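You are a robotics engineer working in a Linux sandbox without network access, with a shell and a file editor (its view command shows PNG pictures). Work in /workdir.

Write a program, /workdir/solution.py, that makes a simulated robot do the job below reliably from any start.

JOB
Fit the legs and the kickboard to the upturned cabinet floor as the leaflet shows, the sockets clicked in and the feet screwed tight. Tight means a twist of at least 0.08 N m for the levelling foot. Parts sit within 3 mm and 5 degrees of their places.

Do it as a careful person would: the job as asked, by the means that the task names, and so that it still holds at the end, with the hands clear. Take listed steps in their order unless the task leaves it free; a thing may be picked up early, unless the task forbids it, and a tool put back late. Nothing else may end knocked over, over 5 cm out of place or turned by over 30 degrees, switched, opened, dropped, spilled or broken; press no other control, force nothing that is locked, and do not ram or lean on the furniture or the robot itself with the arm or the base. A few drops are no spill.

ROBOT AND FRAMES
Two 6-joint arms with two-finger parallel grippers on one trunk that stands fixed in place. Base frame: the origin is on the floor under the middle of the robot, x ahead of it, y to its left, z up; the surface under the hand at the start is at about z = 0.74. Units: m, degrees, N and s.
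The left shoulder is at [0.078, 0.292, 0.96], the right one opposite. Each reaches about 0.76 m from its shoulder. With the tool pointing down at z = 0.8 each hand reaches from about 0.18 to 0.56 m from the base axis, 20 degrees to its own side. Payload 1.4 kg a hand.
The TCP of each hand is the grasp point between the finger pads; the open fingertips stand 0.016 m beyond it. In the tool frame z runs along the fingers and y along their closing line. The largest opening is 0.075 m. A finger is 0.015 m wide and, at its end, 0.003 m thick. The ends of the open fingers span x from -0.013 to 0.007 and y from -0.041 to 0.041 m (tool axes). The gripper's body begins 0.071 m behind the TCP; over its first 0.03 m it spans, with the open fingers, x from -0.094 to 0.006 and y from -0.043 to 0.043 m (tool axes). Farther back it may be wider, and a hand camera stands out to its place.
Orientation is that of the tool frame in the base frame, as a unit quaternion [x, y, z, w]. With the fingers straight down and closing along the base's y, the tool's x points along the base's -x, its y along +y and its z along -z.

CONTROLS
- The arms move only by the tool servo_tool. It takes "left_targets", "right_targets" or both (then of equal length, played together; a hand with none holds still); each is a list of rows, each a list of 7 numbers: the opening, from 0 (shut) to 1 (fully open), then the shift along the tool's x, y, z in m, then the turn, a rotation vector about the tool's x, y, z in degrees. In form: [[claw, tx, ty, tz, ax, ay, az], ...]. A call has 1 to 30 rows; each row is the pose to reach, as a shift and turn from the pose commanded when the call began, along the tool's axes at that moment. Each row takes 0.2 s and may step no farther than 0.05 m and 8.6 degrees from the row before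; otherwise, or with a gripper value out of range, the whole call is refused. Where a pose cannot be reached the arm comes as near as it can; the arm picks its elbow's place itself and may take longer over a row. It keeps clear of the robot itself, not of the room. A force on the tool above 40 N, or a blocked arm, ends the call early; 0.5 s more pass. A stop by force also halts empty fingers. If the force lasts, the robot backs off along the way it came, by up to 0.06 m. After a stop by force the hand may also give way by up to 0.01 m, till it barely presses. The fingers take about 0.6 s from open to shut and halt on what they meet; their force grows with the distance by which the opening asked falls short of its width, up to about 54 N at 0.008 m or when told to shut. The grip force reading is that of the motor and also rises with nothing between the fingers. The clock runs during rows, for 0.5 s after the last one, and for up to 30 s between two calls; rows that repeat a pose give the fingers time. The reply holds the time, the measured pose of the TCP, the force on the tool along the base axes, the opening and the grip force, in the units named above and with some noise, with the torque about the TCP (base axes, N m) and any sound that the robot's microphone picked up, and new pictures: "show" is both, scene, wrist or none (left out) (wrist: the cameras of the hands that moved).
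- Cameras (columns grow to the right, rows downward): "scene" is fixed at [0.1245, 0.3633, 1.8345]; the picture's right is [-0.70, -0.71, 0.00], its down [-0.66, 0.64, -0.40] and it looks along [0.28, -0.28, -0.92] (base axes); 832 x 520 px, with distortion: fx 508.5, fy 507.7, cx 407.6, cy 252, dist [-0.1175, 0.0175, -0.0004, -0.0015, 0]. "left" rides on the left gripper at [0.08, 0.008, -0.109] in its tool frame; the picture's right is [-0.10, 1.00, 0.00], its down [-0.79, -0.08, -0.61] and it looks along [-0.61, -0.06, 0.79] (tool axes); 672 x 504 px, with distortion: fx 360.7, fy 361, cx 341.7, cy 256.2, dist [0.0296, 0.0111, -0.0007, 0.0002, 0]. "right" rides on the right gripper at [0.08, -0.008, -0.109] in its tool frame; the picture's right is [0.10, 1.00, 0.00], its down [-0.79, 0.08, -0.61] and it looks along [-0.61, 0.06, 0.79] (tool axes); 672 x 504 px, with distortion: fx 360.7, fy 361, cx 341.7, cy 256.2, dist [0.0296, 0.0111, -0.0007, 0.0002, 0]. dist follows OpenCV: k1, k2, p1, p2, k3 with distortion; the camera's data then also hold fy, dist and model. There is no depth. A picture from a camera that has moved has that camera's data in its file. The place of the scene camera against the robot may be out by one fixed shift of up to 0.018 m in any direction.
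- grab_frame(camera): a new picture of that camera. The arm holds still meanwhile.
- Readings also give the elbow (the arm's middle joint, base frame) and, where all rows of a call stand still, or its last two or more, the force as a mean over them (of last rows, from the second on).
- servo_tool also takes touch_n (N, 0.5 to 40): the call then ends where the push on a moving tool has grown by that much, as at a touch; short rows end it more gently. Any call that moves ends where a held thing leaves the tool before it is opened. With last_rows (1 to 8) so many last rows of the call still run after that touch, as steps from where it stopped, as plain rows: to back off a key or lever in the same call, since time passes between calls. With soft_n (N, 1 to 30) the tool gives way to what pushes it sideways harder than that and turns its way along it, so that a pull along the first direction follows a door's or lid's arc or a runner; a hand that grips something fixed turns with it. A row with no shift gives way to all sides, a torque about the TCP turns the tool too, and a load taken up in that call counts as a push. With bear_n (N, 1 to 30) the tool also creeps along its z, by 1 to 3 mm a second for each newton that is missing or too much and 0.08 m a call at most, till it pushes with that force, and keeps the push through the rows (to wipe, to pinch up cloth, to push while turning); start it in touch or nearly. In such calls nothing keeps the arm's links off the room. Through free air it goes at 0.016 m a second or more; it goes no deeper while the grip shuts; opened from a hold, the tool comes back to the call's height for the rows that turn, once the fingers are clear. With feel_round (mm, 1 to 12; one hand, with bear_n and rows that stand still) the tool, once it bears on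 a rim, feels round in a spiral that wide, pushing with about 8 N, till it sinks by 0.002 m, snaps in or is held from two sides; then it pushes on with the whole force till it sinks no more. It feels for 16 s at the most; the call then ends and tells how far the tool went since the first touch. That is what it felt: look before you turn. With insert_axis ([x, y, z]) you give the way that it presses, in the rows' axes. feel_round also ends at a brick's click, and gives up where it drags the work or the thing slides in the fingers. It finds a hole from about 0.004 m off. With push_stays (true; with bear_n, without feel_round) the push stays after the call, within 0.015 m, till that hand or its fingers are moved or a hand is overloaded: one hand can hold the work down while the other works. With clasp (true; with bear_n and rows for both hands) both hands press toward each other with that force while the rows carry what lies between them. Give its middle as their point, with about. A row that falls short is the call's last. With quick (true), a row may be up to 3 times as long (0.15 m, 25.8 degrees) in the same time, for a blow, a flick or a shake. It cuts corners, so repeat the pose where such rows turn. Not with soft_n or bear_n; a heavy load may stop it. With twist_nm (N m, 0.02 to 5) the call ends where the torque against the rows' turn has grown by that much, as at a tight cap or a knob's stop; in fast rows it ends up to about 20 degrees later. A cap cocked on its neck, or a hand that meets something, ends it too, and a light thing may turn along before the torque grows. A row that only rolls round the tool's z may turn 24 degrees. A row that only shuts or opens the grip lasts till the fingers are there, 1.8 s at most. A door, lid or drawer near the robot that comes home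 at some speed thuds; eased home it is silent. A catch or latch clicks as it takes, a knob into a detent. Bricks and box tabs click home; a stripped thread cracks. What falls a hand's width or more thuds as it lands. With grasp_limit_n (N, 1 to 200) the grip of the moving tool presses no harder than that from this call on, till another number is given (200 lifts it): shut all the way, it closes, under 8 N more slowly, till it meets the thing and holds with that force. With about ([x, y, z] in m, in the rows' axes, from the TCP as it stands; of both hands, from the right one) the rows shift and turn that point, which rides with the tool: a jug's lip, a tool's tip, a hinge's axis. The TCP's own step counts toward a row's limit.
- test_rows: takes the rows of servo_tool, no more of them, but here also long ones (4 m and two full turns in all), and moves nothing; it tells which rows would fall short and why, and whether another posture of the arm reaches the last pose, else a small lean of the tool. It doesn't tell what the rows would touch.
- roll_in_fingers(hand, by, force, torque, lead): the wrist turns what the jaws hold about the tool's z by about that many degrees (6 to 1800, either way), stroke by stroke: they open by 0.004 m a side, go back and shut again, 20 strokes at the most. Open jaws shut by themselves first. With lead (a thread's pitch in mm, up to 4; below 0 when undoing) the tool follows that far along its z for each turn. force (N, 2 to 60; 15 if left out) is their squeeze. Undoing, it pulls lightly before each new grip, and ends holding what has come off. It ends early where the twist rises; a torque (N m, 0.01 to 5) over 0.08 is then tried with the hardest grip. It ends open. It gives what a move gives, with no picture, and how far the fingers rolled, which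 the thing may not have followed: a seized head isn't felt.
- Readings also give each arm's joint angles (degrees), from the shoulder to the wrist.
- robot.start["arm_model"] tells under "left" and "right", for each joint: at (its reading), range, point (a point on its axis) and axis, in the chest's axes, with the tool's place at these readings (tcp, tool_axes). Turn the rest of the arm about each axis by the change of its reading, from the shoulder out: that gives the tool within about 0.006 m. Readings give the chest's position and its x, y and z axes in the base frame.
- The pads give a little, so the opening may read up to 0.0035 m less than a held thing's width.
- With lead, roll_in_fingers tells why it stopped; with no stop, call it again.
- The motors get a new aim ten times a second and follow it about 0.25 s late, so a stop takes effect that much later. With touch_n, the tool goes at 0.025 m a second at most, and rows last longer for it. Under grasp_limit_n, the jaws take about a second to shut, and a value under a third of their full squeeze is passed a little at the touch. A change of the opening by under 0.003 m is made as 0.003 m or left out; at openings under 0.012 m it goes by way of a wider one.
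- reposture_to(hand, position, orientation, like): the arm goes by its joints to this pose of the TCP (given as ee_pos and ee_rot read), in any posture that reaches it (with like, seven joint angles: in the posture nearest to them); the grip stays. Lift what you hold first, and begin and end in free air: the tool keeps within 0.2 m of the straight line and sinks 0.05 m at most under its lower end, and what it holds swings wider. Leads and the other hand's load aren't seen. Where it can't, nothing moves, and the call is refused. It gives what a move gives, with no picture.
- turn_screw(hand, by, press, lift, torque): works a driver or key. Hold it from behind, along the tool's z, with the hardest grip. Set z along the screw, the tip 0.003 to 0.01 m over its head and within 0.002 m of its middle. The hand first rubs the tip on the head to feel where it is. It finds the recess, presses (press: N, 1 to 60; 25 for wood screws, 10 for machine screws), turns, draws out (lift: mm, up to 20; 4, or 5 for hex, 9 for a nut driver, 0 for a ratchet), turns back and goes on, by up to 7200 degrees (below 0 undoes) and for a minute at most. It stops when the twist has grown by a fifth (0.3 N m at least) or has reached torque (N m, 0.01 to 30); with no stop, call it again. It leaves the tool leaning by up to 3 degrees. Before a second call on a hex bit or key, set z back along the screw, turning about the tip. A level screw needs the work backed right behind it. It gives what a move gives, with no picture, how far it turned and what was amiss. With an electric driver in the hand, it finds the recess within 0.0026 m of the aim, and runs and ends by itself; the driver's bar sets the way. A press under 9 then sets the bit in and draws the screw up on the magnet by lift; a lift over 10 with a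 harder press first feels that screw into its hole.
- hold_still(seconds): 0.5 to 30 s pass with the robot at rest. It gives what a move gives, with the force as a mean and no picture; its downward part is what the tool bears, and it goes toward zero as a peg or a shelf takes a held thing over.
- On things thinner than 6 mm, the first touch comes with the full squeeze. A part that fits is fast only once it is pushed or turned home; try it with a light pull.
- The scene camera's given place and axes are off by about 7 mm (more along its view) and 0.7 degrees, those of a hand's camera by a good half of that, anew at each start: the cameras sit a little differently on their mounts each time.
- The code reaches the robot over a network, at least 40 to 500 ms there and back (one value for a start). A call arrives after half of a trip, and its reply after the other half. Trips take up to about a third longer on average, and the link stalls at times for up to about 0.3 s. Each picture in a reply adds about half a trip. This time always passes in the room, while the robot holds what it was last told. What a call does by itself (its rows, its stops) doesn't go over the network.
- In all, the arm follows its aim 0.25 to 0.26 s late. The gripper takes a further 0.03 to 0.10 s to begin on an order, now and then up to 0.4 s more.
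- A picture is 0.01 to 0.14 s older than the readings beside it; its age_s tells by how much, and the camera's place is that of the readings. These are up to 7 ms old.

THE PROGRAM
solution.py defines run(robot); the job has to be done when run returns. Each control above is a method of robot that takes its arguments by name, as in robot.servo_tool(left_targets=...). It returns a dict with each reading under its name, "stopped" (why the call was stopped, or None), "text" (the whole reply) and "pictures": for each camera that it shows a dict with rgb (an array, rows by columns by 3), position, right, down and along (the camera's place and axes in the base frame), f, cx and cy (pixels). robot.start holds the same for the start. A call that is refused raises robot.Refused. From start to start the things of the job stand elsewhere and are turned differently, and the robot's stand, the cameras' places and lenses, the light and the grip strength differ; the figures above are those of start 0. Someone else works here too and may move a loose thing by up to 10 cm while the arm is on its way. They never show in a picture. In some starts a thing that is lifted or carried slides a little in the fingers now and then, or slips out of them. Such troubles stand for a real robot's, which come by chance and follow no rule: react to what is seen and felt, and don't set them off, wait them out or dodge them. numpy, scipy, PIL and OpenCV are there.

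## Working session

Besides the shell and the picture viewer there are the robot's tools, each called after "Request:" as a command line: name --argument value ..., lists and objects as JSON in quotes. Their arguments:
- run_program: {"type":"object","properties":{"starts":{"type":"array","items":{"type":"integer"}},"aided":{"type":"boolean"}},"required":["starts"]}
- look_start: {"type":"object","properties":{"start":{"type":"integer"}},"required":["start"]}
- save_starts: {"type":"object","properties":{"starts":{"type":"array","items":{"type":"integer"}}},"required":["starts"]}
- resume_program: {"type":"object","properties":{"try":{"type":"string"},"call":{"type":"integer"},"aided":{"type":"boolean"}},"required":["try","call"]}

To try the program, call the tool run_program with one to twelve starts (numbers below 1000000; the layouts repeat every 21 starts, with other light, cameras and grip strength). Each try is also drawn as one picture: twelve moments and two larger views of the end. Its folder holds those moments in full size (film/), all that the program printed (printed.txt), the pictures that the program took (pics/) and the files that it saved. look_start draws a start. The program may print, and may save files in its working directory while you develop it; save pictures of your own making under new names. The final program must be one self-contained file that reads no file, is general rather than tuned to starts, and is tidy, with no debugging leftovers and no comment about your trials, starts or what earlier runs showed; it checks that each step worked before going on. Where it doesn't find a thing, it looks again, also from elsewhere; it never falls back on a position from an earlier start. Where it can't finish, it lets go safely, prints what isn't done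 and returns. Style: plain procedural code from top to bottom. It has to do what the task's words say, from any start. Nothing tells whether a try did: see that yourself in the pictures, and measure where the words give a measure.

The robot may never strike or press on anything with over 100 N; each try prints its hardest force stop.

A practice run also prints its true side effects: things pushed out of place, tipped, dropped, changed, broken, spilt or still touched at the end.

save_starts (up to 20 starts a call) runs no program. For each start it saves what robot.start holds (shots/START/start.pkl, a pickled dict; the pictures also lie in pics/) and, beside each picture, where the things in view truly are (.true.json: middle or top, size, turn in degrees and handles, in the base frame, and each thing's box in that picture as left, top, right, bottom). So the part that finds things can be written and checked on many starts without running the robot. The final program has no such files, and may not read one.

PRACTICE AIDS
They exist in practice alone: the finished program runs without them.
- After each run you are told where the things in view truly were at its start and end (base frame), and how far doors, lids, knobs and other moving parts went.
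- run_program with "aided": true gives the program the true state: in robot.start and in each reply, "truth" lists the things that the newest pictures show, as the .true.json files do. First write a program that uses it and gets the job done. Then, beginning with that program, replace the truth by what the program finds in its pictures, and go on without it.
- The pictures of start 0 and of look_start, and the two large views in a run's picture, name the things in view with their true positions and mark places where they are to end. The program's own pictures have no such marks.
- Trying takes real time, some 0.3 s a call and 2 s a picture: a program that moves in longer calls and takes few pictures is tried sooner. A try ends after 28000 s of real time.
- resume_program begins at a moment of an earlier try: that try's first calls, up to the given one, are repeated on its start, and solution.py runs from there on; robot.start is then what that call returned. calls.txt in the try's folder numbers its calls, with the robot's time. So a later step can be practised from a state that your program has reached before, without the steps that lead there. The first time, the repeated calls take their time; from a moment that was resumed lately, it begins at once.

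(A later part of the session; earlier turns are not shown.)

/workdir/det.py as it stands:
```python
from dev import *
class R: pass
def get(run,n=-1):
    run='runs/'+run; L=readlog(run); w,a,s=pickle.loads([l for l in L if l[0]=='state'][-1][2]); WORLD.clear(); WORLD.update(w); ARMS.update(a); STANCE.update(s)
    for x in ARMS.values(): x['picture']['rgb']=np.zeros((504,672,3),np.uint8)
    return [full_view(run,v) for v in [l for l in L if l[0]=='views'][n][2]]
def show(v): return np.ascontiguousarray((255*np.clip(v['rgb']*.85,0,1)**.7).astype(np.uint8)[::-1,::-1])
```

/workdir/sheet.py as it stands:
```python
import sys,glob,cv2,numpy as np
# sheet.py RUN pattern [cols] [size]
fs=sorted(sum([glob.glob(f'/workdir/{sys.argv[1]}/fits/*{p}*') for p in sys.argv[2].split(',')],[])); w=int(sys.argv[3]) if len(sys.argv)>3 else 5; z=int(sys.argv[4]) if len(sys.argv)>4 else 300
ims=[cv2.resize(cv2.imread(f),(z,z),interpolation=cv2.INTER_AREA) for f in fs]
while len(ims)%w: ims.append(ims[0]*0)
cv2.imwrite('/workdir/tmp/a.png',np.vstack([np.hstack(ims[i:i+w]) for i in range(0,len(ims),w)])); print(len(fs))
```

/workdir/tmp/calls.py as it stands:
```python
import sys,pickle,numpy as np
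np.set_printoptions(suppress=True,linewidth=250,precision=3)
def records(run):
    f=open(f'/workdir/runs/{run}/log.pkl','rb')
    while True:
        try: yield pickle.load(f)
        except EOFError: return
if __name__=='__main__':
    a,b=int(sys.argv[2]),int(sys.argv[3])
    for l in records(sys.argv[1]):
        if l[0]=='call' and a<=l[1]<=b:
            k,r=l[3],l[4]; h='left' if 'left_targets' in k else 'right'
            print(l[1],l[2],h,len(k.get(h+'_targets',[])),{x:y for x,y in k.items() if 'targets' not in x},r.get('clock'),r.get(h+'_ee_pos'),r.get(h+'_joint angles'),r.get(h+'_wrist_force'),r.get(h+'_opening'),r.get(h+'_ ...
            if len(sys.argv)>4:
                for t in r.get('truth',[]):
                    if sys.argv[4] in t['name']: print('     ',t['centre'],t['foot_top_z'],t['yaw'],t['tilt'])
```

```bash
cd /workdir; cat src/p60_planning.py
```

```text
# ---------------------------------------------------------------- planning moves

PAD = np.array([-0.002, 0.0, 0.008])
SIGHT_LINE = np.linspace((0.08, 0.0, -0.13), PAD, 12)
# Per part: its width in the fingers, how low on it their tips may go, the least height of the
# pads' middle, how much higher the very tips still hold it, and the grip force.
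HOLDS = {"socket": (0.046, 0.0185, 0.027, 0.008, 200), "leg": (0.032, 0.05, 0.06, 0.023, 200),
         "clip": (0.042, 0.003, 0.008, 0.003, 22), "foot": (0.053, 0.042, 0.052, 0.009, 200),
         "board": (0.016, 0.093, 0.1, 0.0, 200)}
# Per part: its height over the floor when it is home, how far above that it enters, and how
# far off it may be there.
FITS = {"socket": (-0.010, 0.010, 0.0013), "leg": (0.0057, 0.0223, 0.002),
        "clip": (0.028, 0.073, 0.0013), "foot": (0.0703, 0.030, 0.002),
        "board": (0.0, 0.032, 0.002)}
# Per part: in how many turns it fits, the most that the hand may slant while fitting it, and the
# most strain.
LIMITS = {"socket": (4, 29, 0.2), "leg": (4, 41, 0.34), "clip": (1, 41, 0.34),
          "foot": (12, 41, 0.34), "board": (1, 91, 0.9)}
SIDE_REST = {"socket": 105 * DEG, "leg": 90 * DEG, "foot": 88 * DEG}


def open_width(kind):
    return float(np.clip(HOLDS[kind][0] + 0.02, 0.045, WIDEST))


def reach_width(kind):
    """The opening for taking a part up; the board isn't seen on the last of the way."""
    return 0.066 if kind == "board" else open_width(kind)


def grip_choices(kind):
    """Rows of yaw, pitch, shift (mm), whether only the tips hold, and what the choice costs."""
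    if kind == "board":
        return [(yaw, pitch, shift, 0, (shift / 240) ** 2) for yaw, pitch, shift in
                product((0, 180), range(-60, 61, 3), range(-50, 51, 10))]
    yaws = [yaw for yaw in np.arange(0, 360, 7.5) if kind != "clip" or abs(yaw % 180 - 90) < 38]
    pitches = range(-40, 61, 4) if kind == "clip" else range(-135, 136, 5)
    rows = [(yaw, pitch, 0, 0, 0.0) for yaw, pitch in product(yaws, pitches)]
    for shift, cost, least in ((0, 0.06, 0), (8, 0.09, 0), (15, 0.14, 0), (-6, 0.2, 50),
                               (-10, 0.3, 55)):
        rows += [(yaw, pitch, shift, 1, cost) for yaw, pitch in product(yaws, range(least, 76, 3))]
    return rows


def grips_of(kind):
    """Tool poses, in a part's frame, that hold it, and their costs."""
    width, low, middle, spare, _ = HOLDS[kind]
    yaw, pitch, shift, shallow, cost = np.array(grip_choices(kind), float).T
    turns = hand_turn(yaw * DEG, pitch * DEG)
    depth = -(turns @ (np.array([(-0.010, 0, 0.016), (0.007, 0, 0.016)]) - PAD).T)[:, 2].min(1)
    pads = np.c_[MM * shift * np.cos(yaw * DEG), MM * shift * np.sin(yaw * DEG),
                 np.maximum(low + depth, middle) + shallow * spare]
    grips = frame(turns, pads) @ frame(place=-PAD)
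    balls = hand_balls(width + 0.004)
    gap = distance_to({"kind": kind, "pose": np.eye(4)}, apply(grips, balls[:, :3])) - balls[:, 3]
    good = (gap.min(1) > 0) & (gap[:, -len(BODY_BALLS):].min(1) > 0.003)
    return grips[good], cost[good]


GRIPS = {kind: grips_of(kind) for kind in HOLDS}


def home_of(kind, seat, turn=0.0):
    """A part's fitted pose in the floor's frame."""
    place = np.array([0, 0.0985, 0]) if kind == "board" else SEATS[seat]
    return frame(rot_z(turn), place + FITS[kind][0] * UP)


def backed_off(tools, distance):
    """Tool poses drawn back, halfway between straight up and along the fingers."""
    return shifted(tools, distance * unit(UP - tools[..., :3, 2]))


def is_tippy(thing):
    return thing["kind"] in ("leg", "foot", "board", "leaflet") and "seat" not in thing


def strain(hand, tools, opening, things, rise=0.035, slack=0.0, most=np.inf):
    """What it costs the hand to work at each tool pose and over it; infinite where it can't.

    most limits the cost of the posture itself. With a slack of 1, the margins that a plan keeps
    may be used up.
    """
    shape, tools = tools.shape[:-2], tools.reshape(-1, 4, 4)
    things = [dict(thing, tippy=is_tippy(thing)) for thing in things]
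    cost = np.full(len(tools), np.inf)
    keep = np.nonzero(leeway(joints_for(hand, tools)) > (1.5 - 3.5 * slack) * DEG)[0]
    q, above = joints_for(hand, tools[keep]), joints_for(hand, shifted(tools[keep], rise * UP))
    pads, wrist = apply(tools[keep], PAD), chain(hand, q)[1][:, 3:5, :2]
    total = (np.linalg.norm(wrist - pads[:, None, :2], axis=-1).sum(1) + 0.02 * np.abs(q[:, 5])
             + 0.03 * np.maximum(1 - leeway(q) / (10 * DEG), 0)
             + 0.5 * np.maximum(48 * DEG - np.minimum(q, above)[:, 2], 0))
    gap = np.where((leeway(above) > -(1 + 3.5 * slack) * DEG) & (total < most), 1.0, -1.0)
    backed = joints_for(hand, backed_off(tools[keep], 0.025))
    for postures in (q, backed, above, backed - RUN_UP):
        clear = np.nonzero(gap > -0.003 * slack)[0]
        for part in np.array_split(clear, len(clear) // 4000 + 1) if len(clear) else []:
            outer, own = clearance(hand, postures[part], opening, things)
            gap[part] = np.min([gap[part], outer, own / 1.7], 0)
    for board in (thing for thing in things if thing["kind"] == "board"):
        total += 0.3 * (distance_to(board, apply(tools[keep], SIGHT_LINE)).min(-1) < 0.003)
    for failed in WORLD["failed"]:
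        total += 0.08 * ((np.linalg.norm(pads - failed[:3, 3], axis=1) < 0.07)
                         & ((tools[keep, :3, :3] * failed[:3, :3]).sum((1, 2)) > 2.9))
    total += 0.45 * np.maximum(1 - gap / 0.008, 0) ** 2
    cost[keep] = np.where(gap > -0.003 * slack, total, np.inf)
    return cost.reshape(shape)


def turns_of(kind):
    return np.arange(LIMITS[kind][0]) * 2 * np.pi / LIMITS[kind][0]


def push_costs(hand, tools):
    """What it costs to push down firmly at each tool pose; the robot keeps its aim off itself."""
    q = joints_for(hand, tools)
    load = -30 * jacobian(hand, q)[:, 2]
    aims = q + load / STIFFNESS + np.clip(load, -1, 1) * FRICTION
    gap = clearance(hand, aims, HOLDS["socket"][0], [])[1]
    return np.where(gap > -0.026, 15 * np.maximum(-gap, 0), np.inf)


def seat_costs(hand, thing, seat, grips, slack=0.0):
    """Per turn of the part and grip, the cost of fitting it at a seat."""
    kind = thing["kind"]
    things = [t for t in obstacles(thing) if t.get("seat") != seat or kind in ("leg", "board")]
    upright = grips[:, 2, 2] < -np.cos((LIMITS[kind][1] + 8 * slack) * DEG)
    costs = np.full((LIMITS[kind][0], len(grips)), np.inf)
    tools = (WORLD["floor"]["pose"] @ home_of(kind, seat, turns_of(kind)))[:, None] @ grips
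    costs[:, upright] = strain(hand, tools[:, upright], open_width(kind), things,
                               FITS[kind][1] + 0.012, slack, LIMITS[kind][2] + 0.25 * slack)
    able = np.isfinite(costs)
    if kind == "socket" and able.any():
        costs[able] += push_costs(hand, tools[able])
    return costs


def pick_costs(hand, thing, poses, grips, slack=0.0):
    """Per pose of a part and grip, the cost of taking it up or putting it down there."""
    tools = poses[..., None, :, :] @ grips
    slant = np.abs(tools[..., 2, 1])
    level = slant < np.sin(np.where(poses[..., None, 2, 2] < 0.96, 36, 8 + 12 * slack) * DEG)
    costs = np.full(level.shape, np.inf)
    costs[level] = 0.4 * strain(hand, tools[level], reach_width(thing["kind"]), obstacles(thing),
                                slack=slack)
    return costs + 0.4 * slant + 2.5 * np.maximum(STRAIGHT - joints_for(hand, tools)[..., 2], 0)


def takings(thing):
    """The poses in which a part can be taken.

    The board's top may be drawn near in its stand. Where that isn't enough the fingers lean more,
    and the board swings into line with them as it comes out.
    """
    pose = thing["pose"]
    if not any(distance_to(stand, pose[:3, 3]) < 0 for stand in things_of("stand")):
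        return pose[None]
    side, low, high = np.sign(pose[0, 1]), frame(place=0.012 * UP), frame(place=0.1 * UP)
    leans = np.clip(6 * DEG - side * np.arcsin(pose[2, 1]), 0, 7 * DEG) * np.array([0, 0.5, 1])
    poses = pose @ low @ frame(rot_x(side * leans)) @ inverse(low)
    swung_out = poses[-1] @ high @ frame(rot_x(side * np.arange(12, 21, 2) * DEG)) @ inverse(high)
    return np.concatenate([poses, swung_out]) if WORLD["slack"] else poses


def skew_of(thing, poses):
    """By how much the fingers meet a part too far askew if they take it as in these poses."""
    angles = np.arccos(np.minimum(poses[..., :3, 2] @ thing["pose"][:3, 2], 1))
    return np.maximum(angles - 10 * DEG, 0)


def taking_costs(hand, thing, grips):
    """Per way of taking a part and grip, the cost; fingers that are askew must take its middle."""
    poses = takings(thing)
    skew = skew_of(thing, poses)[:, None]
    costs = pick_costs(hand, thing, poses, grips, WORLD["slack"]) + 1.2 * skew
    return np.where((skew > 0) & (np.abs(apply(grips, PAD)[:, 0]) > 0.011), np.inf, costs)


def picks_of(thing):
    """Per hand and grip, the cost of taking a part from where it is."""
    grips, costs = GRIPS[thing["kind"]]
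    return {hand: taking_costs(hand, thing, grips).min(0) + costs for hand in HANDS}


def fits_of(thing, seat):
    """Per hand and grip, the cost of fitting a part at a seat."""
    grips, costs = GRIPS[thing["kind"]]
    firm = costs < 0.1
    fits = {hand: np.full(len(grips), np.inf) for hand in HANDS}
    for hand in HANDS:
        fits[hand][firm] = (seat_costs(hand, thing, seat, grips[firm], WORLD["slack"] / 2).min(0)
                            + 7 * costs[firm])
    return fits


def is_fallen(thing):
    return tilt_of(thing["pose"]) > 20 * DEG


def board_rests(board):
    """Poses in which the board can stand free on the table, the roomiest first."""
    places = level_grid(*AREA, 0.04).reshape(-1, 3)
    poses = frame(rot_z(np.arange(0, 360, 15) * DEG)[:, None], places).reshape(-1, 4, 4)
    borne = apply(poses, [(-0.1, 0, 0), (0.1, 0, 0)])[..., :2]
    poses = poses[(borne @ WORLD["ground"][:, :2].T + WORLD["ground"][:, 2]).max((1, 2)) < 0.01]
    spine = apply(poses, box(np.linspace(-0.17, 0.17, 12), [0], (0.01, 0.06)))
    gap = np.min([distance_to(t, spine).min(1) - 0.02 * (t["kind"] in COUNTS)
                  for t in obstacles(board) + [TRUNK]], 0)
    order = np.argsort(-np.minimum(gap, 0.08) + WORLD["random"].uniform(0, 0.02, len(gap)))
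    return poses[order[gap[order] > 0.025][:500]]


def rest_poses(thing):
    """Poses in which a part can be put down: the small ones on the cabinet floor's free middle."""
    kind, pose = thing["kind"], thing["pose"]
    if kind == "board":
        return board_rests(thing)
    spots = apply(WORLD["floor"]["pose"], box((-0.035, 0.035), (-0.075, -0.025, 0.025, 0.075), [0]))
    for other in obstacles(thing, WORLD["floor"]):
        spots = spots[distance_to(other, spots + 0.02 * UP) > 0.045]
    tilts = [np.eye(3)]
    if is_fallen(thing) and kind in SIDE_REST:
        tilts.append(rot_x(SIDE_REST[kind]) @ rot_z(np.arctan2(pose[2, 0], pose[2, 1])))
    poses = np.array([resting(kind, rot_z(yaw * DEG) @ tilt)
                      for tilt in tilts for yaw in range(0, 360, 15)])
    poses = shifted(poses, -middle_of({"kind": kind, "pose": poses}) * (1, 1, 0))
    return shifted(poses, spots[:, None]).reshape(-1, 4, 4)


def some_of(costs, count):
    """Indices of some cheap choices, not all alike."""
    order = np.argsort(costs + WORLD["random"].uniform(0, 0.06, len(costs)))[:count]
    return order[np.isfinite(costs[order])]


def staged_plan(thing, picks, fits):
    """The first move of the cheapest way to a seat that puts the part down on the way."""
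    poses, (grips, costs) = rest_poses(thing), GRIPS[thing["kind"]]
    level = (np.abs((thing["pose"] @ grips)[:, 2, 1]) < np.sin(4 * DEG)) & (costs == 0)
    chosen = {hand: np.unique(np.concatenate([some_of(picks[hand], 60), some_of(fits[hand], 90),
                                              np.nonzero(level & is_fallen(thing))[0]]))
              for hand in HANDS}
    rests = {hand: pick_costs(hand, thing, poses, grips[chosen[hand]], WORLD["slack"] / 2)
             for hand in HANDS}
    to_go = np.full(len(poses), np.inf)
    for _ in range(3):
        onward = {hand: np.minimum(fits[hand][chosen[hand]], 0.3 + (rests[hand] + to_go[:, None])
                                   .min(0, initial=np.inf)) + costs[chosen[hand]] for hand in HANDS}
        to_go = np.min([(rests[hand] + onward[hand]).min(1, initial=np.inf) for hand in HANDS], 0)
    plan, least = None, np.inf
    for hand in HANDS:
        total = picks[hand][chosen[hand]] + rests[hand] + to_go[:, None]
        if total.min(initial=np.inf) < least:
            least, (pose, grip) = total.min(), peak(-total)
            plan = {"hand": hand, "thing": thing, "seat": None, "pose": poses[pose],
                    "grip": grips[chosen[hand][grip]]}
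    return plan


def least_of(costs):
    return min(costs["left"].min(), costs["right"].min(), 5)


def plan_move(things, seats):
    """The next move: share the parts out to the seats, and serve the farthest seat first."""
    picks = [picks_of(thing) for thing in things]
    fits = [fits_of(things[0], seat) for seat in seats]
    direct = np.array([[[pick[hand] + fit[hand] for hand in HANDS] for fit in fits]
                       for pick in picks])
    staged = np.array([[0.65 + least_of(pick) + least_of(fit) for fit in fits] for pick in picks])
    table = np.minimum(direct.min((2, 3)), staged)
    ahead = apply(WORLD["floor"]["pose"], SEATS[seats])[:, 0]
    for i, j in sorted(zip(*linear_sum_assignment(table)), key=lambda pair: -ahead[pair[1]]):
        plan = staged[i, j] <= table[i, j] < 5 and staged_plan(things[i], picks[i], fits[j])
        if plan:
            return plan
        if np.isfinite(direct[i, j].min()):
            side, grip = peak(-direct[i, j])
            return {"hand": HANDS[side], "thing": things[i], "seat": seats[j],
                    "grip": GRIPS[things[i]["kind"]][0][grip]}
    return None


def loose_parts(*but):
    return [t for t in obstacles(*but) if t["kind"] in COUNTS and "seat" not in t]


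def aside_plan(thing):
    """A move that puts a part out of the way."""
    return staged_plan(thing, picks_of(thing), fits_of(thing, 2))


def clearing_plan(things, seats):
    """A move that takes away what keeps the hands from these parts."""
    everything = WORLD["things"]
    middles = np.array([middle_of(thing) for thing in things])
    for blocker in sorted(loose_parts(*things), key=lambda t: distance_to(t, middles).min())[:4]:
        WORLD["things"] = obstacles(blocker)
        freed = plan_move(things, seats)
        WORLD["things"] = everything
        plan = freed and aside_plan(blocker)
        if plan:
            return plan
    return None


def within_reach(thing, things):
    """Whether a hand could take a part if only these things stood round it."""
    everything, WORLD["things"] = WORLD["things"], things
    costs = [pick_costs(hand, thing, thing["pose"], GRIPS[thing["kind"]][0], 0.5) for hand in HANDS]
    WORLD["things"] = everything
    return np.isfinite(np.min(costs))


def foresighted(plan, seats):
    """The plan, or before it the move of a part that would be shut in by what the plan fits."""
    kind, seat = plan["thing"]["kind"], plan["seat"]
    if seat is None:
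        return plan
    added = {"kind": kind, "seat": seat, "pose": WORLD["floor"]["pose"] @ home_of(kind, seat)}
    fixed = obstacles(*loose_parts())
    for thing in loose_parts(plan["thing"], *things_of("board")):
        if (distance_to(added, middle_of(thing)) < 0.2 and not within_reach(thing, fixed + [added])
                and within_reach(thing, fixed)):
            sooner = plan_move([thing], seats) if thing["kind"] == kind else aside_plan(thing)
            return sooner or plan
    return plan


def next_move(kind, seats):
    """The next move toward fitting parts of a kind; a part that lies on a seat goes first."""
    homes = WORLD["floor"]["pose"] @ np.array([home_of(kind, seat) for seat in seats])
    points = apply(np.vstack([homes, over(homes, FITS[kind][1])]), SKINS[kind])
    blockers = [t for t in loose_parts() if distance_to(t, points).min() < 0.004]
    things = blockers[:1] or [t for t in loose_parts() if t["kind"] == kind]
    if not things:
        raise RuntimeError("a %s isn't to be found" % kind)
    for WORLD["slack"] in (0.0, 0.5, 1.0):
        if things[0]["kind"] == kind:
            plan = plan_move(things, seats) or clearing_plan(things, seats)
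        else:
            plan = aside_plan(things[0])
        if plan:
            return foresighted(plan, seats)
    raise RuntimeError("no hand can take a %s to its place" % kind)
```

```bash
cd /workdir; cat src/p65_handling.py
```

```text
# ---------------------------------------------------------------- taking up and putting down

NARROW = (5, 4, 3, 2)
SURE = {"socket": 0.82, "leg": 0.82, "clip": 0.72, "foot": 0.72}


def better(*fits):
    return max(fits, key=lambda fit: fit["share"])


def measure(view, thing, slack, reaches=(22, 11, 5, 3, 2)):
    """Fit a thing in a view. A wide search may catch on other edges, so a narrow one competes."""
    fit = fit_turned([view], thing, slack, reaches)
    if fit["share"] < 0.88:
        fit = better(fit, fit_turned([view], thing, slack, NARROW))
    dbg_fit("m", [view], [thing], surroundings(thing), fit)  #D
    return fit


def standing(pose, height):
    return frame(rot_z(yaw_of(pose)), (*pose[:2, 3], height))


def sight_part(view, thing):
    """Where a view has a part that is at rest; one that hardly shows is taken to be as it was."""
    fit = measure(view, thing, slack_of(thing) * (2, 2, 2, 1, 1, 1))
    if fit["edges"] < 25:
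        return thing["pose"]
    if fit["share"] < 0.52:
        raise RuntimeError("a %s isn't where it was" % thing["kind"])
    return fit["pose"]


def holds(hand, kind):
    allowed = {"foot": 0.008, "board": 0.011}.get(kind, 0.005)
    return abs(ARMS[hand]["opening"] + 0.001 - HOLDS[kind][0]) < allowed


def grasp(hand, kind, force):
    reply = relax(hand, claw=0.0, rest=5, grasp_limit_n=force)
    for _ in range(3):
        if reply[hand + "_grasp_force"] < min(force / 2, 20):
            reply = set_claw(hand, 0.0, 3)
    dbg_arm("shut", hand)  #D
    if not holds(hand, kind):
        set_claw(hand, reach_width(kind))
        raise RuntimeError("the fingers missed the %s" % kind)


def follow_up(planned, seen, kind):
    """The planned pose of a part, put where it is seen; a round one keeps its turn."""
    if kind in ("clip", "board"):
        return seen
    axis = np.cross(planned[:3, 2], seen[:3, 2])
    return frame(turn_of(axis) @ planned[:3, :3], seen[:3, 3])


def look_before(hand, thing, tool):
    """Go toward a part and look at it. Returns its pose as the camera has it."""
    kind = thing["kind"]
    if kind == "board":
        top = apply(thing["pose"], box((-0.15, 0.15), [0], [0.115]))
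        q = best_lookout(hand, [[[thing]]], top)
    else:
        q = joints_for(hand, backed_off(tool, 0.05))
        q = q if leeway(q) > -2 * DEG else joints_for(hand, drawn_up(hand, tool, 0.04))
    reply = travel(hand, q, claw=reach_width(kind) / WIDEST, rest=2, show="wrist")
    view = hand_view(hand, reply)
    return sight_board(view, thing["pose"], False) if kind == "board" else sight_part(view, thing)


def look_again(hand, reply, thing):
    """The pose of a part between the fingers, if the camera shows it well; else as it was."""
    if thing["kind"] == "board":
        return thing["pose"]
    fit = measure(hand_view(hand, reply), thing, slack_of(thing) / 2, (10, 5, 3, 2))
    if fit["edges"] > 60 and fit["share"] < 0.4:
        raise RuntimeError("a %s isn't where it was" % thing["kind"])
    return fit["pose"] if fit["share"] > 0.75 and fit["count"] > 30 else thing["pose"]


def reach_round(hand, thing, planned, grip):
    """Line the open fingers up just over a part, and bring them down beside it."""
    kind = thing["kind"]
    tool = follow_up(planned, thing["pose"], kind) @ grip
    balls, backs = hand_balls(0.0), np.arange(0.012, 0.055, 0.004)[:, None]
    gap = distance_to(thing, apply(backed_off(tool, backs), balls[:, :3])) - balls[:, 3]
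    back = backs[(gap[:-1].min(1) < 0.003).sum()]
    for allowed in (0.002, 0.003, 0.004):
        reply = run_in(hand, joints_for(hand, backed_off(tool, back)), show="wrist")
        thing["pose"] = look_again(hand, reply, thing)
        tool = follow_up(planned, thing["pose"], kind) @ grip
        dbg_arm("poised %.0f" % (back[0] / MM), hand, backed_off(tool, back))  #D
        miss = (inverse(backed_off(tool, back)) @ tool_now(hand))[:3, 3]
        if np.abs(miss * (0.3, 1, 0.3)).max() < allowed:
            break
    for allowed in (0.003, 0.004, 0.005):
        reply = unhindered(hand, glide(hand, tool, 0.12, rest=2, show="wrist"))
        thing["pose"] = look_again(hand, reply, thing)
        tool = follow_up(planned, thing["pose"], kind) @ grip
        dbg_arm("at grasp", hand, tool)  #D
        if np.linalg.norm((inverse(tool) @ tool_now(hand))[:3, 3] * (1, 0.6, 1)) < allowed:
            break


def pick(plan):
    """Take a part up, looking at it on the way down. Tells whether it was where the plan had it."""
    hand, thing, grip = plan["hand"], plan["thing"], plan["grip"]
    kind, planned = thing["kind"], thing["pose"]
    costs = taking_costs(hand, thing, grip[None])[:, 0]
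    taken = takings(thing)[costs.argmin()]
    askew = skew_of(thing, taken) > 0
    park(other_hand(hand))
    seen = look_before(hand, thing, taken @ grip)
    thing["pose"] = frame(seen[:3, :3], (*seen[:2, 3], planned[2, 3]))
    change = step_between(planned, thing["pose"])
    turned = abs(wrap(change[5], 2 * np.pi / LIMITS[kind][0])) > 12 * DEG
    if np.linalg.norm(change[:3]) > 0.007 or tilt_of(inverse(planned) @ seen) > 7 * DEG or (
            turned and kind != "foot" and not is_fallen(thing)):
        return False
    if kind == "board":
        seen = shifted(taken, change[:3])
        travel(hand, joints_for(hand, backed_off(seen @ grip, 0.04)))
    sighted = dict(thing, pose=seen)
    reach_round(hand, sighted, planned, grip)
    grasp(hand, kind, 25 if askew else HOLDS[kind][4])
    held = inverse(tool_now(hand)) @ sighted["pose"]
    held[1, 3] -= apply(held, apply(grip, PAD))[1]
    ARMS[hand]["held"] = {"thing": thing, "grip": held}
    if askew:
        ease_out(hand)
    lift_clear(hand)
    return True


def ease_out(hand):
    """Draw a board that is held askew out of its stand; it swings into line as it comes.

    It slips from the fingers if its top is too far back, and jams if that is too far forward.
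    """
    start = tool_now(hand)
    goal, inward = start, unit(start[:3, 1] * (1, 1, 0)) * -np.sign(start[0, 1])
    for _ in range(25):
        height = tool_now(hand)[2, 3]
        dbg_arm("ease", hand, goal)  #D
        if height > start[2, 3] + 0.024:
            set_claw(hand, 0.0, 6, grasp_limit_n=HOLDS["board"][4])
            return
        if ARMS[hand]["opening"] > 0.0205:
            goal = shifted(goal, 0.003 * inward)
        elif goal[2, 3] < height + 0.05:
            goal = shifted(goal, 0.006 * UP - 0.002 * inward * np.sign(goal[2, 3] - height - 0.008))
        else:
            break
        unhindered(hand, follow(hand, joints_for(hand, goal)))
    raise RuntimeError("the board sticks in its stand")


def drawn_up(hand, tool, rise):
    """A tool pose drawn straight up, and tipped as far as the arm's reach needs it."""
    across, tips = chain(hand, joints_for(hand, tool))[2][1], np.arange(0, 19, 2) * DEG
    poses = np.array([moved(tool, np.r_[rise * UP, -tip * across]) for tip in tips])
    q = joints_for(hand, poses)
    spare = np.minimum(leeway(q) + 3 * DEG, q[:, 2] - 30 * DEG)
    return poses[(np.minimum(spare, 0) - 0.2 * tips).argmax()]


def raised(hand, rise):
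    return drawn_up(hand, tool_now(hand), rise)


def lift_clear(hand):
    """Raise the held part until it is out of whatever it stood in or on."""
    kind = ARMS[hand]["held"]["thing"]["kind"]
    rises = np.arange(0.035, 0.1, 0.005)
    points = apply(over(part_now(hand), rises), SKINS[kind])
    spare = np.min([distance_to(t, points).min(1) for t in obstacles()], 0)
    goal = raised(hand, rises[np.argmax(spare > 0.012)])
    unhindered(hand, glide(hand, goal, 0.2))
    dbg_arm("lifted", hand, goal)  #D
    if goal[2, 3] - tool_now(hand)[2, 3] > 0.022:
        raise RuntimeError("the %s doesn't come up" % kind)


def part_now(hand):
    return tool_now(hand) @ ARMS[hand]["held"]["grip"]


def tool_for(hand, part):
    return part @ inverse(ARMS[hand]["held"]["grip"])


def over(pose, height):
    return shifted(pose, np.multiply.outer(height, UP))


def height_over(hand, pose):
    return part_now(hand)[2, 3] - pose[2, 3]


def measure_grip(view, search=True):
    """Find how the part sits in the fingers; it may have slid or swung. Tells if it was found."""
    held = ARMS[view["hand"]]["held"]
    kind, fits = held["thing"]["kind"], []
    slides = np.arange(0, 0.043 if kind == "leg" else 0.015, 0.007)
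    for swing, slide in product((0, 10, -10, 20, -20), slides) if search else [(0, 0)]:
        pose = view["tool"] @ frame(rot_y(swing * DEG)) @ held["grip"]
        thing = {"kind": kind, "pose": shifted(pose, -slide * UP)}
        fits.append(measure(view, thing, np.r_[spread(4, 2.3)[:5], 0.05 if search else 0.02]))
        if fits[-1]["share"] > SURE[kind]:
            break
    fit = better(*fits)
    found = fit["share"] > SURE[kind] - 0.2 * search
    if found:
        held["grip"] = inverse(view["tool"]) @ fit["pose"]
    return found


def showing_place(hand, part):
    """A posture near to that pose of the held part, where its outline shows best."""
    held = ARMS[hand]["held"]
    shifts = np.vstack([prism(circle(0.06, 10), 0, 0.015), prism(circle(0.03, 5), 0.02, 0.05)])
    postures = joints_for(hand, tool_for(hand, shifted(part, shifts)))
    scores = np.minimum(room(hand, postures) - 0.012, np.minimum(leeway(postures) + 2 * DEG, 0))
    merits = (1 - 4 * shifts[:, 2]) * np.clip(postures[:, 2] / STRAIGHT, 0, 1) ** 3
    for k in np.nonzero(scores == 0)[0]:
        view = view_from(hand, postures[k])
        thing = {"kind": held["thing"]["kind"], "pose": view["tool"] @ held["grip"]}
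        channels = visible_edges(view, [thing], drawn(), 10)[2]
        scores[k] = (1 / (channels ** 2).sum(1)).sum() * merits[k]
    return postures[scores.argmax()]


def show_part(hand, near):
    """Measure the held part near a pose."""
    kind = ARMS[hand]["held"]["thing"]["kind"]
    view = hand_view(hand, travel(hand, showing_place(hand, near), rest=2, show="wrist"))
    if not holds(hand, kind) or not measure_grip(view):
        raise RuntimeError("the %s isn't in the fingers as it was" % kind)


def lower(hand, pose, height, force, side=0.0, step=0.002, **options):
    """Take the held part down to a height over a pose, with a push of that force."""
    kind, start = ARMS[hand]["held"]["thing"]["kind"], height_over(hand, pose)
    heights = np.linspace(start, height, int(abs(start - height) / step) + 3)[1:]
    postures = joints_for(hand, tool_for(hand, over(pose, heights)))
    load = jacobian(hand, postures[-1], pose[:3, 3])[:3].T @ (side - force * UP)
    reply = follow(hand, postures, load=load, rest=2, **options)
    dbg_part("lower %.0f %s" % (height / MM, force), hand, pose)  #D
    if not holds(hand, kind):
        raise RuntimeError("the %s has left the fingers" % kind)
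    return reply


def let_go(hand):
    """Open without strain on the part, and draw the hand up. Returns the view from there."""
    thing = ARMS[hand]["held"]["thing"]
    thing["pose"], ARMS[hand]["held"] = part_now(hand), None
    relax(hand)
    goal = raised(hand, 0.045)
    set_claw(hand, open_width(thing["kind"]))
    dbg_arm("open", hand)  #D
    return hand_view(hand, unhindered(hand, glide(hand, goal, rest=2, show="wrist")))


def best_rest(hand, wanted=None):
    """The wanted pose for putting the held part down, unless another suits the grip far better."""
    held = ARMS[hand]["held"]
    poses = rest_poses(dict(held["thing"], pose=part_now(hand)))
    poses = poses if wanted is None else np.concatenate([wanted[None], poses])
    costs = pick_costs(hand, held["thing"], poses, inverse(held["grip"])[None], 1.0)[:, 0]
    if wanted is not None:
        costs += 0.3 * np.linalg.norm(poses - wanted, axis=(1, 2)) ** 0.5
    if not np.isfinite(costs.min(initial=np.inf)):
        raise RuntimeError("there is no place to put the %s down" % held["thing"]["kind"])
    return poses[costs.argmin()]


def put_down(hand, wanted=None):
    """Set the held part down, to take it anew."""
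    thing = ARMS[hand]["held"]["thing"]
    pose = best_rest(hand, wanted)
    if thing["kind"] == "board":
        show_board(hand, over(pose, 0.05), pose, [])
    else:
        show_part(hand, over(pose, 0.04))
    pose = best_rest(hand, pose)
    travel(hand, joints_for(hand, tool_for(hand, over(pose, 0.025))), 0.6)
    run_in(hand, joints_for(hand, tool_for(hand, over(pose, 0.006))))
    for height in (-0.001, -0.003, -0.005):
        if height > -0.004 or height_over(hand, pose) > 0.001:
            lower(hand, pose, height, 0)
    view = let_go(hand)
    thing["pose"] = frame(pose[:3, :3], (*thing["pose"][:2, 3], pose[2, 3]))
    if thing["kind"] == "board":
        seen = sight_board(hand_view(other_hand(hand)), thing["pose"], False)
    else:
        seen = sight_part(view, thing)
    thing["pose"] = frame(seen[:3, :3], (*seen[:2, 3], pose[2, 3]))
```

```bash
cd /workdir; python3 sheet.py runs/049_start116 '347_right,349_right,351_right,353_right,355_right,357_right,360_right,362_right,364_right,366_right,368_right' 3 560; cd tmp; python3 calls.py 049_start116 343 347 clip
```

```text
343 servo_tool right 6 {} 904.8 [0.218, -0.3491, 0.7942] [-14.3, 14.1, 0.0, 139.3, 36.1, 90.2, -10.4] [0.5, 1.2, -4.4] 0.0393 17.7
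344 servo_tool right 30 {} 908.5 [0.2595, -0.3581, 0.868] [-14.1, 1.8, 0.0, 129.3, 49.3, 89.9, -10.3] [-0.7, 0.0, -0.5] 0.0182 0.1
345 servo_tool right 4 {} 910.6 [0.2596, -0.3581, 0.868] [-14.1, 1.8, 0.0, 129.3, 49.2, 89.9, -10.3] [-0.6, 0.9, 0.2] 0.0452 0.1
346 servo_tool right 5 {} 912.6 [0.2626, -0.3585, 0.9089] [-14.1, -1.6, 0.0, 122.5, 59.0, 89.9, -10.3] [0.5, -0.2, -3.7] 0.0452 0.0
347 reposture_to right 0 {'hand': 'right', 'position': [0.2642391311101725, -0.3594816474577043, 0.9099430882658086], 'orientation': [0.03410950388958425, 0.999408586677748, -0.0013619581448819484, 0.004142908302659172], 'like': [-14.099138498082427, -1.647932921268905, 0.0, 122.27588188165988, 58.87509830221418, 90.05270109200178, -10.189910306364546]} 913.9 [0.2627, -0.359, 0.9084] [-14.2, -1.5, 0.0, 122.6, 58.9, 89.9, -10.3] [0.3, -0.5, -1.0] 0.0452 0.0Traceback (most recent call last):
  File "/workdir/sheet.py", line 6, in <module>
    cv2.imwrite('/workdir/tmp/a.png',np.vstack([np.hstack(ims[i:i+w]) for i in range(0,len(ims),w)])); print(len(fs))
                                     ~~~~~~~~~^^^^^^^^^^^^^^^^^^^^^^^^^^^^^^^^^^^^^^^^^^^^^^^^^^^^^^
    return _nx.concatenate(arrs, 0, dtype=dtype, casting=casting)
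           ~~~~~~~~~~~~~~~^^^^^^^^^^^^^^^^^^^^^^^^^^^^^^^^^^^^^^^
ValueError: need at least one array to concatenate
```

```bash
cd /workdir; cat sheet.py; ls runs/049_start116/pics | grep png | grep '^3[4-9][0-9]_' | tr '\n' ' '; python3 sheet.py runs/049_start116 '3[4-6]?_right' 3 560; ls tmp/*.py | tr '\n' ' '
```

```text
import sys,glob,cv2,numpy as np
# sheet.py RUN pattern [cols] [size]
fs=sorted(sum([glob.glob(f'/workdir/{sys.argv[1]}/fits/*{p}*') for p in sys.argv[2].split(',')],[])); w=int(sys.argv[3]) if len(sys.argv)>3 else 5; z=int(sys.argv[4]) if len(sys.argv)>4 else 300
ims=[cv2.resize(cv2.imread(f),(z,z),interpolation=cv2.INTER_AREA) for f in fs]
while len(ims)%w: ims.append(ims[0]*0)
cv2.imwrite('/workdir/tmp/a.png',np.vstack([np.hstack(ims[i:i+w]) for i in range(0,len(ims),w)])); print(len(fs))
343_right.png 344_right.png 348_right.png 352_right.png 354_right.png 356_right.png 363_right.png 366_right.png 367_right.png 370_right.png 371_right.png 374_right.png 385_right.png 387_right.png 390_right.png 391_right.png tmp/b1.py tmp/b2.py tmp/b5.py tmp/b7.py tmp/b8.py tmp/c1.py tmp/c2.py tmp/c5.py tmp/calls.py tmp/chk.py tmp/d1.py tmp/d2.py tmp/d3.py tmp/d4.py tmp/d5.py tmp/d6.py tmp/d7.py tmp/d8.py tmp/ds.py tmp/ds2.py tmp/e.py tmp/ed1.py tmp/ez.py tmp/f6.py tmp/f7.py tmp/inf.py tmp/inf2.py tmp/inf3.py tmp/j3.py tmp/kn.py tmp/l7.py tmp/lag.py tmp/lag2.py tmp/lag3.py tmp/lag4.py tmp/lo.py tmp/lo2.py tmp/m1.py tmp/m10.py tmp/m2.py tmp/m3.py tmp/m4.py tmp/m5.py tmp/m6.py tmp/m7.py tmp/m8.py tmp/m9.py tmp/map.py tmp/mk10.py tmp/pb.py tmp/pf.py tmp/pl.py tmp/q.py tmp/q1.py tmp/q2.py tmp/q3.py tmp/q4.py tmp/q5.py tmp/q6.py tmp/q7.py tmp/q8.py tmp/q9.py tmp/rows.py tmp/s1.py tmp/s2.py tmp/s3.py tmp/s4.py tmp/s5.py tmp/s6.py tmp/sh2.py tmp/sk.py tmp/sm.py tmp/st.py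 tmp/t.py tmp/t1.py tmp/t11.py tmp/t2.py tmp/t3.py tmp/v1.py tmp/v2.py tmp/w.py Traceback (most recent call last):
  File "/workdir/sheet.py", line 6, in <module>
    cv2.imwrite('/workdir/tmp/a.png',np.vstack([np.hstack(ims[i:i+w]) for i in range(0,len(ims),w)])); print(len(fs))
                                     ~~~~~~~~~^^^^^^^^^^^^^^^^^^^^^^^^^^^^^^^^^^^^^^^^^^^^^^^^^^^^^^
    return _nx.concatenate(arrs, 0, dtype=dtype, casting=casting)
           ~~~~~~~~~~~~~~~^^^^^^^^^^^^^^^^^^^^^^^^^^^^^^^^^^^^^^^
ValueError: need at least one array to concatenate
```

```bash
cd /workdir; cat hooks.py; cat tmp/st.py; cat tmp/d5.py; ls runs/049_start116/fits | head -3; cat build.py
```

```text
import pickle as _pk, time as _time, traceback as _tb, os as _os
np.set_printoptions(suppress=True,linewidth=250,precision=2)
cv2.setNumThreads(1)
_OUT=open('out.txt','w'); _LOG=open('log.pkl','wb'); _N=[0,0]; _os.makedirs('fits',exist_ok=True)
def dbg(*a):
    _OUT.write('%d %.0fs '%(_N[0],WORLD['reply']['clock'])+' '.join('%g'%round(x,2) if isinstance(x,float) else str(x) for x in a)+'\n'); _OUT.flush()
def mmd(step): return np.r_[np.asarray(step[:3])/MM,np.asarray(step[3:])/DEG].round(1)
_KNOWN=('_ee_pos','_ee_rot','_wrist_force','_mean force','_wrist_torque','_opening','_grasp_force','_joint angles','_elbow',' z of')
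class _Proxy:
    def __init__(s,r):
        s.r=r; s.start=r.start; s.Refused=r.Refused
        _pk.dump(('start',{a:({c:{x:y for x,y in p.items() if x!='rgb'} for c,p in b.items()} if a=='pictures' else b) for a,b in r.start.items()}),_LOG)
    def __getattr__(s,name):
        def f(**k):
            r=getattr(s.r,name)(**k); _N[0]+=1
            for c,p in r.get('pictures',{}).items(): p['call']=(_N[0],c)
            slim={a:({c:{x:y for x,y in p.items() if x!='rgb'} for c,p in b.items()} if a=='pictures' else b) for a,b in r.items()}
            _pk.dump(('call',_N[0],name,k,slim),_LOG); _LOG.flush()
            ex={a:b for a,b in r.items() if not a.endswith(_KNOWN) and a not in ('text','clock','truth','pictures','chest position','chest axes','stops so far') and b is not None}
            if ex: dbg('!',name,ex)
            return r
        return f
_make_view=make_view
def make_view(picture,pose,white):
    v=_make_view(picture,pose,white); v['call']=picture.get('call'); return v
def slim_view(v): return {k:x for k,x in v.items() if k!='rgb'}
def _draw(view,things,others,size=300):
    pts,n,c=visible_edges(view,list(things),list(others),2,2.0); U=project(view,pts)
    im=(255*np.clip(colours_of(view)*.85,0,1)**.6).astype(np.uint8)
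    m=project(view,apply(things[0]['pose'],np.vstack([p['points'] for p in SHAPES[things[0]['kind']]]))); m=np.clip(m,0,im.shape[1::-1]); lo,hi=m.min(0),m.max(0); c=(lo+hi)/2; half=max(hi-lo)/2+15
    if half>150: size*=2
    scale=size/2/half; o=c-half
    im=cv2.warpAffine(im,np.array([[scale,0,-o[0]*scale],[0,scale,-o[1]*scale]]),(size,size),flags=cv2.INTER_CUBIC)
    for u in (U-o)*scale: cv2.circle(im,(int(u[0]*16),int(u[1]*16)),10,(255,0,0),-1,cv2.LINE_AA,4)
    return np.ascontiguousarray(im[::-1,::-1]) if view.get('hand') else im
def dbg_fit(tag,views,things,others,fit):
    ch=fit['pose']@inverse(things[0]['pose']); placed=[{'kind':t['kind'],'pose':ch@t['pose']} for t in things]
    sd=np.sqrt(np.diag(np.linalg.inv(fit['info']+np.diag(spread(50,20)**-2.))))
    dbg('fit',tag,things[0]['kind'],'%.2f'%fit['share'],fit['count'],'d',mmd(step_between(things[0]['pose'],fit['pose'])),'sd',mmd(sd),'at',(fit['pose'][:3,3]/MM).round(1),'%.1f'%(yaw_of(fit['pose'])/DEG),'%.1f'%(tilt_of(fit['pose'])/DEG))
    _pk.dump(('fit',_N[0],tag,[slim_view(v) for v in views],[dict(t) for t in things],[dict(t) for t in others],fit),_LOG); _LOG.flush()
    _N[1]+=1; im=_draw(views[-1],placed,others); cv2.putText(im,'%d %s %.2f'%(_N[0],tag,fit['share']),(3,14),0,.45,(255,255,0),1)
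    cv2.imwrite('fits/%04d_%03d_%s_%s.jpg'%(_N[0],_N[1],tag,things[0]['kind']),im[...,::-1])
def dbg_arm(tag,hand,goal=None):
    a=ARMS[hand]; r=WORLD['reply']; T=tool_now(hand)
    dbg(tag,hand[0],'tcp',(T[:3,3]/MM).round(1),*(['err',mmd(step_between(goal,T))] if goal is not None else []),'lag',((a['aim']-a['q'])/DEG).round(1),'F',np.round(r.get(hand+'_mean force',r[hand+'_wrist_force']),1),'T',r[hand+'_wrist_torque'],'o',round(a['opening']/MM,1),r[hand+'_grasp_force'])
def dbg_state(tag=''):
    arms={h:dict(a,picture={k:v for k,v in a['picture'].items() if k!='rgb'}) for h,a in ARMS.items()}
    _pk.dump(('state',_N[0],_pk.dumps(({k:v for k,v in WORLD.items() if k not in ('robot','reply','views')},arms,STANCE)),tag),_LOG); _LOG.flush(); dbg('STATE',tag)
_STATE=None
def restore(robot):
    import base64
    w,a,st=_pk.loads(base64.b64decode(_STATE[1])); _N[0]=_STATE[0]; WORLD.update(w,robot=robot,reply=robot.start,views=[]); ARMS.update(a); STANCE.update(st)
    for x in ARMS.values(): x['picture']['rgb']=np.zeros((504,672,3),np.uint8)
    dbg('RESUMED')
def _logged(run):
    def wrapped(robot):
        t=_time.process_time()
        try: run(_Proxy(robot))
        except Exception: _OUT.write(_tb.format_exc()); print('CRASH',_tb.format_exc()[-100:])
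        dbg_state(); _OUT.write('cpu %.0f s\n'%(_time.process_time()-t)); _OUT.flush()
    return wrapped
_KINDS={'cabinet leg':'leg','leg socket':'socket','levelling foot':'foot','plinth clip':'clip','cabinet floor':'floor','green kickboard':'board'}
def truth_things(reply):
    out=[]
    tr=reply['truth']
    for t in tr:
        k=_KINDS.get(t['name'])
        if not k: continue
        T=frame(rot_z(t['yaw']*DEG),[*t['centre'][:2],t['foot_top_z'][0]])
        if k=='floor': T[2,3]=.756
        if k=='board': T=T@frame(place=(0,.0045,0))
        if k=='clip': T=T@frame(place=(0,-.0115,0))
        out.append({'kind':k,'pose':T,'tilt':t['tilt']})
    return out
def dbg_truth(kind,near,reply=None):
    r=reply or WORLD['reply']
    if 'truth' not in r: return
    c=[t for t in r['truth'] if _KINDS.get(t['name'])==kind]
    if c:
        t=min(c,key=lambda t:np.linalg.norm(np.array(t['centre'][:2])-near[:2])); dbg('   truth',kind,t['centre'],t['foot_top_z'],'yaw',t['yaw'],'tilt',t['tilt'])
def dbg_part(tag,hand,T):
    a=ARMS[hand]; r=WORLD['reply']
    dbg(tag,'err',*mmd(step_between(T,part_now(hand))),'lag',*((a['aim']-a['q'])/DEG).round(1),'F',*np.round(r.get(hand+'_mean force',r[hand+'_wrist_force']),0),'T',*r[hand+'_wrist_torque'])
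def dbg_views(views):
    _pk.dump(('views',_N[0],[slim_view(v) for v in views]),_LOG); _LOG.flush()
def dbg_world():
    dbg('WORLD',' '.join('%s%s%s'%(t['kind'],(middle_of(t)/MM).round().astype(int).tolist(),'' if tilt_of(t['pose'])<.1 else 't%.0f'%(tilt_of(t['pose'])/DEG)) for t in WORLD['things'] if 'seat' not in t))
def dbg_plan(p):
    t=p['thing']; T=t['pose']@p['grip']
    dbg('PLAN',t['kind'],(middle_of(t)/MM).round(),'tilt %.0f'%(tilt_of(t['pose'])/DEG),p['hand'],'seat',p['seat'],'slant %.0f'%(np.arccos(-T[2,2])/DEG),'pad',(apply(p['grip'],PAD)/MM).round(),(joints_for(p['hand'],T)/DEG).round(),*([] if p['seat'] is not None else ['to',(p['pose'][:3,3]/MM).round(),'tilt %.0f'%(tilt_of(p['pose'])/DEG)]))
def dbg_resume(robot):
    if _STATE: restore(robot)
_begin,_glance=begin,glance
def begin(robot):
    if not _STATE: _begin(robot)
def glance():
    if not _STATE: _glance()
import sys; sys.path.insert(0,'/workdir'); sys.path.insert(0,'/workdir/tmp')
import dev as D
from dev import *
from calls import records
for _n in ('dbg','dbg_fit','dbg_arm','dbg_part','dbg_truth','dbg_plan','dbg_state','dbg_views','dbg_world'): setattr(D,_n,lambda *a:None)
def state(run,n):
    for l in records(run):
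        if l[0]=='state' and l[1]==n:
            w,a,st=pickle.loads(l[2]); WORLD.clear(); WORLD.update(w,views=[]); ARMS.update(a); STANCE.update(st)
            for x in ARMS.values(): x['picture']['rgb']=np.zeros((504,672,3),np.uint8)
            return
    raise KeyError
import sys,time; sys.path.insert(0,'/workdir')
from det import *
import dev, fake, glob
dev.dbg=lambda *a: print('  ',*[round(float(x),2) if isinstance(x,(float,np.floating)) else x for x in a]) if '-v' in sys.argv else None
for s in [int(a) for a in sys.argv[1:] if a!='-v']:
    V=get(glob.glob("runs/02[89]_start%d"%s)[0][5:]); WORLD["things"]=[WORLD["floor"]]; WORLD["plan"]={}; t=time.time(); find_things(V,False); th=fake.things_of(s)
    G=WORLD['floor']['pose']@inverse([t for t in th if t['kind']=='floor'][0]['pose']); out=[]
    for x in th:
        c=things_of(x['kind']); P=G@x['pose']
        if x['kind']=='floor': continue
        m=min(c,key=lambda y:np.linalg.norm(y['pose'][:2,3]-P[:2,3]),default=None)
        if m is None: out.append(x['kind']+' NONE'); continue
        d=step_between(P,m['pose']); dy=wrap(yaw_of(m['pose'])-yaw_of(P),2*np.pi/LIMITS[x["kind"]][0])/DEG
        if np.hypot(*d[:2])>.004 or abs(d[2])>.003 or tilt_of(m['pose'])>3*DEG or (abs(dy)>5 and x['kind']!='foot'): out.append('%s %s y%.0f t%.0f'%(x['kind'],(d[:3]*1000).round(),dy,tilt_of(m['pose'])/DEG))
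    print(s,'%.0fs'%(time.time()-t),len(WORLD['things']),out)

0100_001_m_socket.jpg
0103_002_m_socket.jpg
0104_003_m_socket.jpg
import sys,glob,re,pickle,base64
# build.py release | build.py dev [extra.py ..] [RUN:CALL]
src=''.join(open(f).read() for f in sorted(glob.glob('/workdir/src/p*.py')))
if sys.argv[1]=='release':
    src=''.join(l for l in src.splitlines(True) if not l.rstrip().endswith('#D')).rstrip()+'\n'
else:
    src+='\n'+open('/workdir/hooks.py').read()
    for a in sys.argv[2:]:
        if a.startswith('W:'):
            _,w,n=a.split(':'); src+='\n_STATE=(%d,%r)\n'%(int(n),base64.b64encode(open(f'/workdir/tmp/world{w}.pkl','rb').read()))
        elif ':' in a:
            run,n=a.split(':'); f=open(f'/workdir/runs/{run}/log.pkl','rb')
            while True:
                l=pickle.load(f)
                if l[0]=='state' and l[1]==int(n): break
            src+='\n_STATE=(%d,%r)\n'%(l[1],base64.b64encode(l[2]))
        else: src+='\n'+open(a).read()
    src+='\nrun=_logged(run)\n'
compile(src,'solution.py','exec'); open('/workdir/solution.py','w').write(src); print(len(src.splitlines()),'lines')
```

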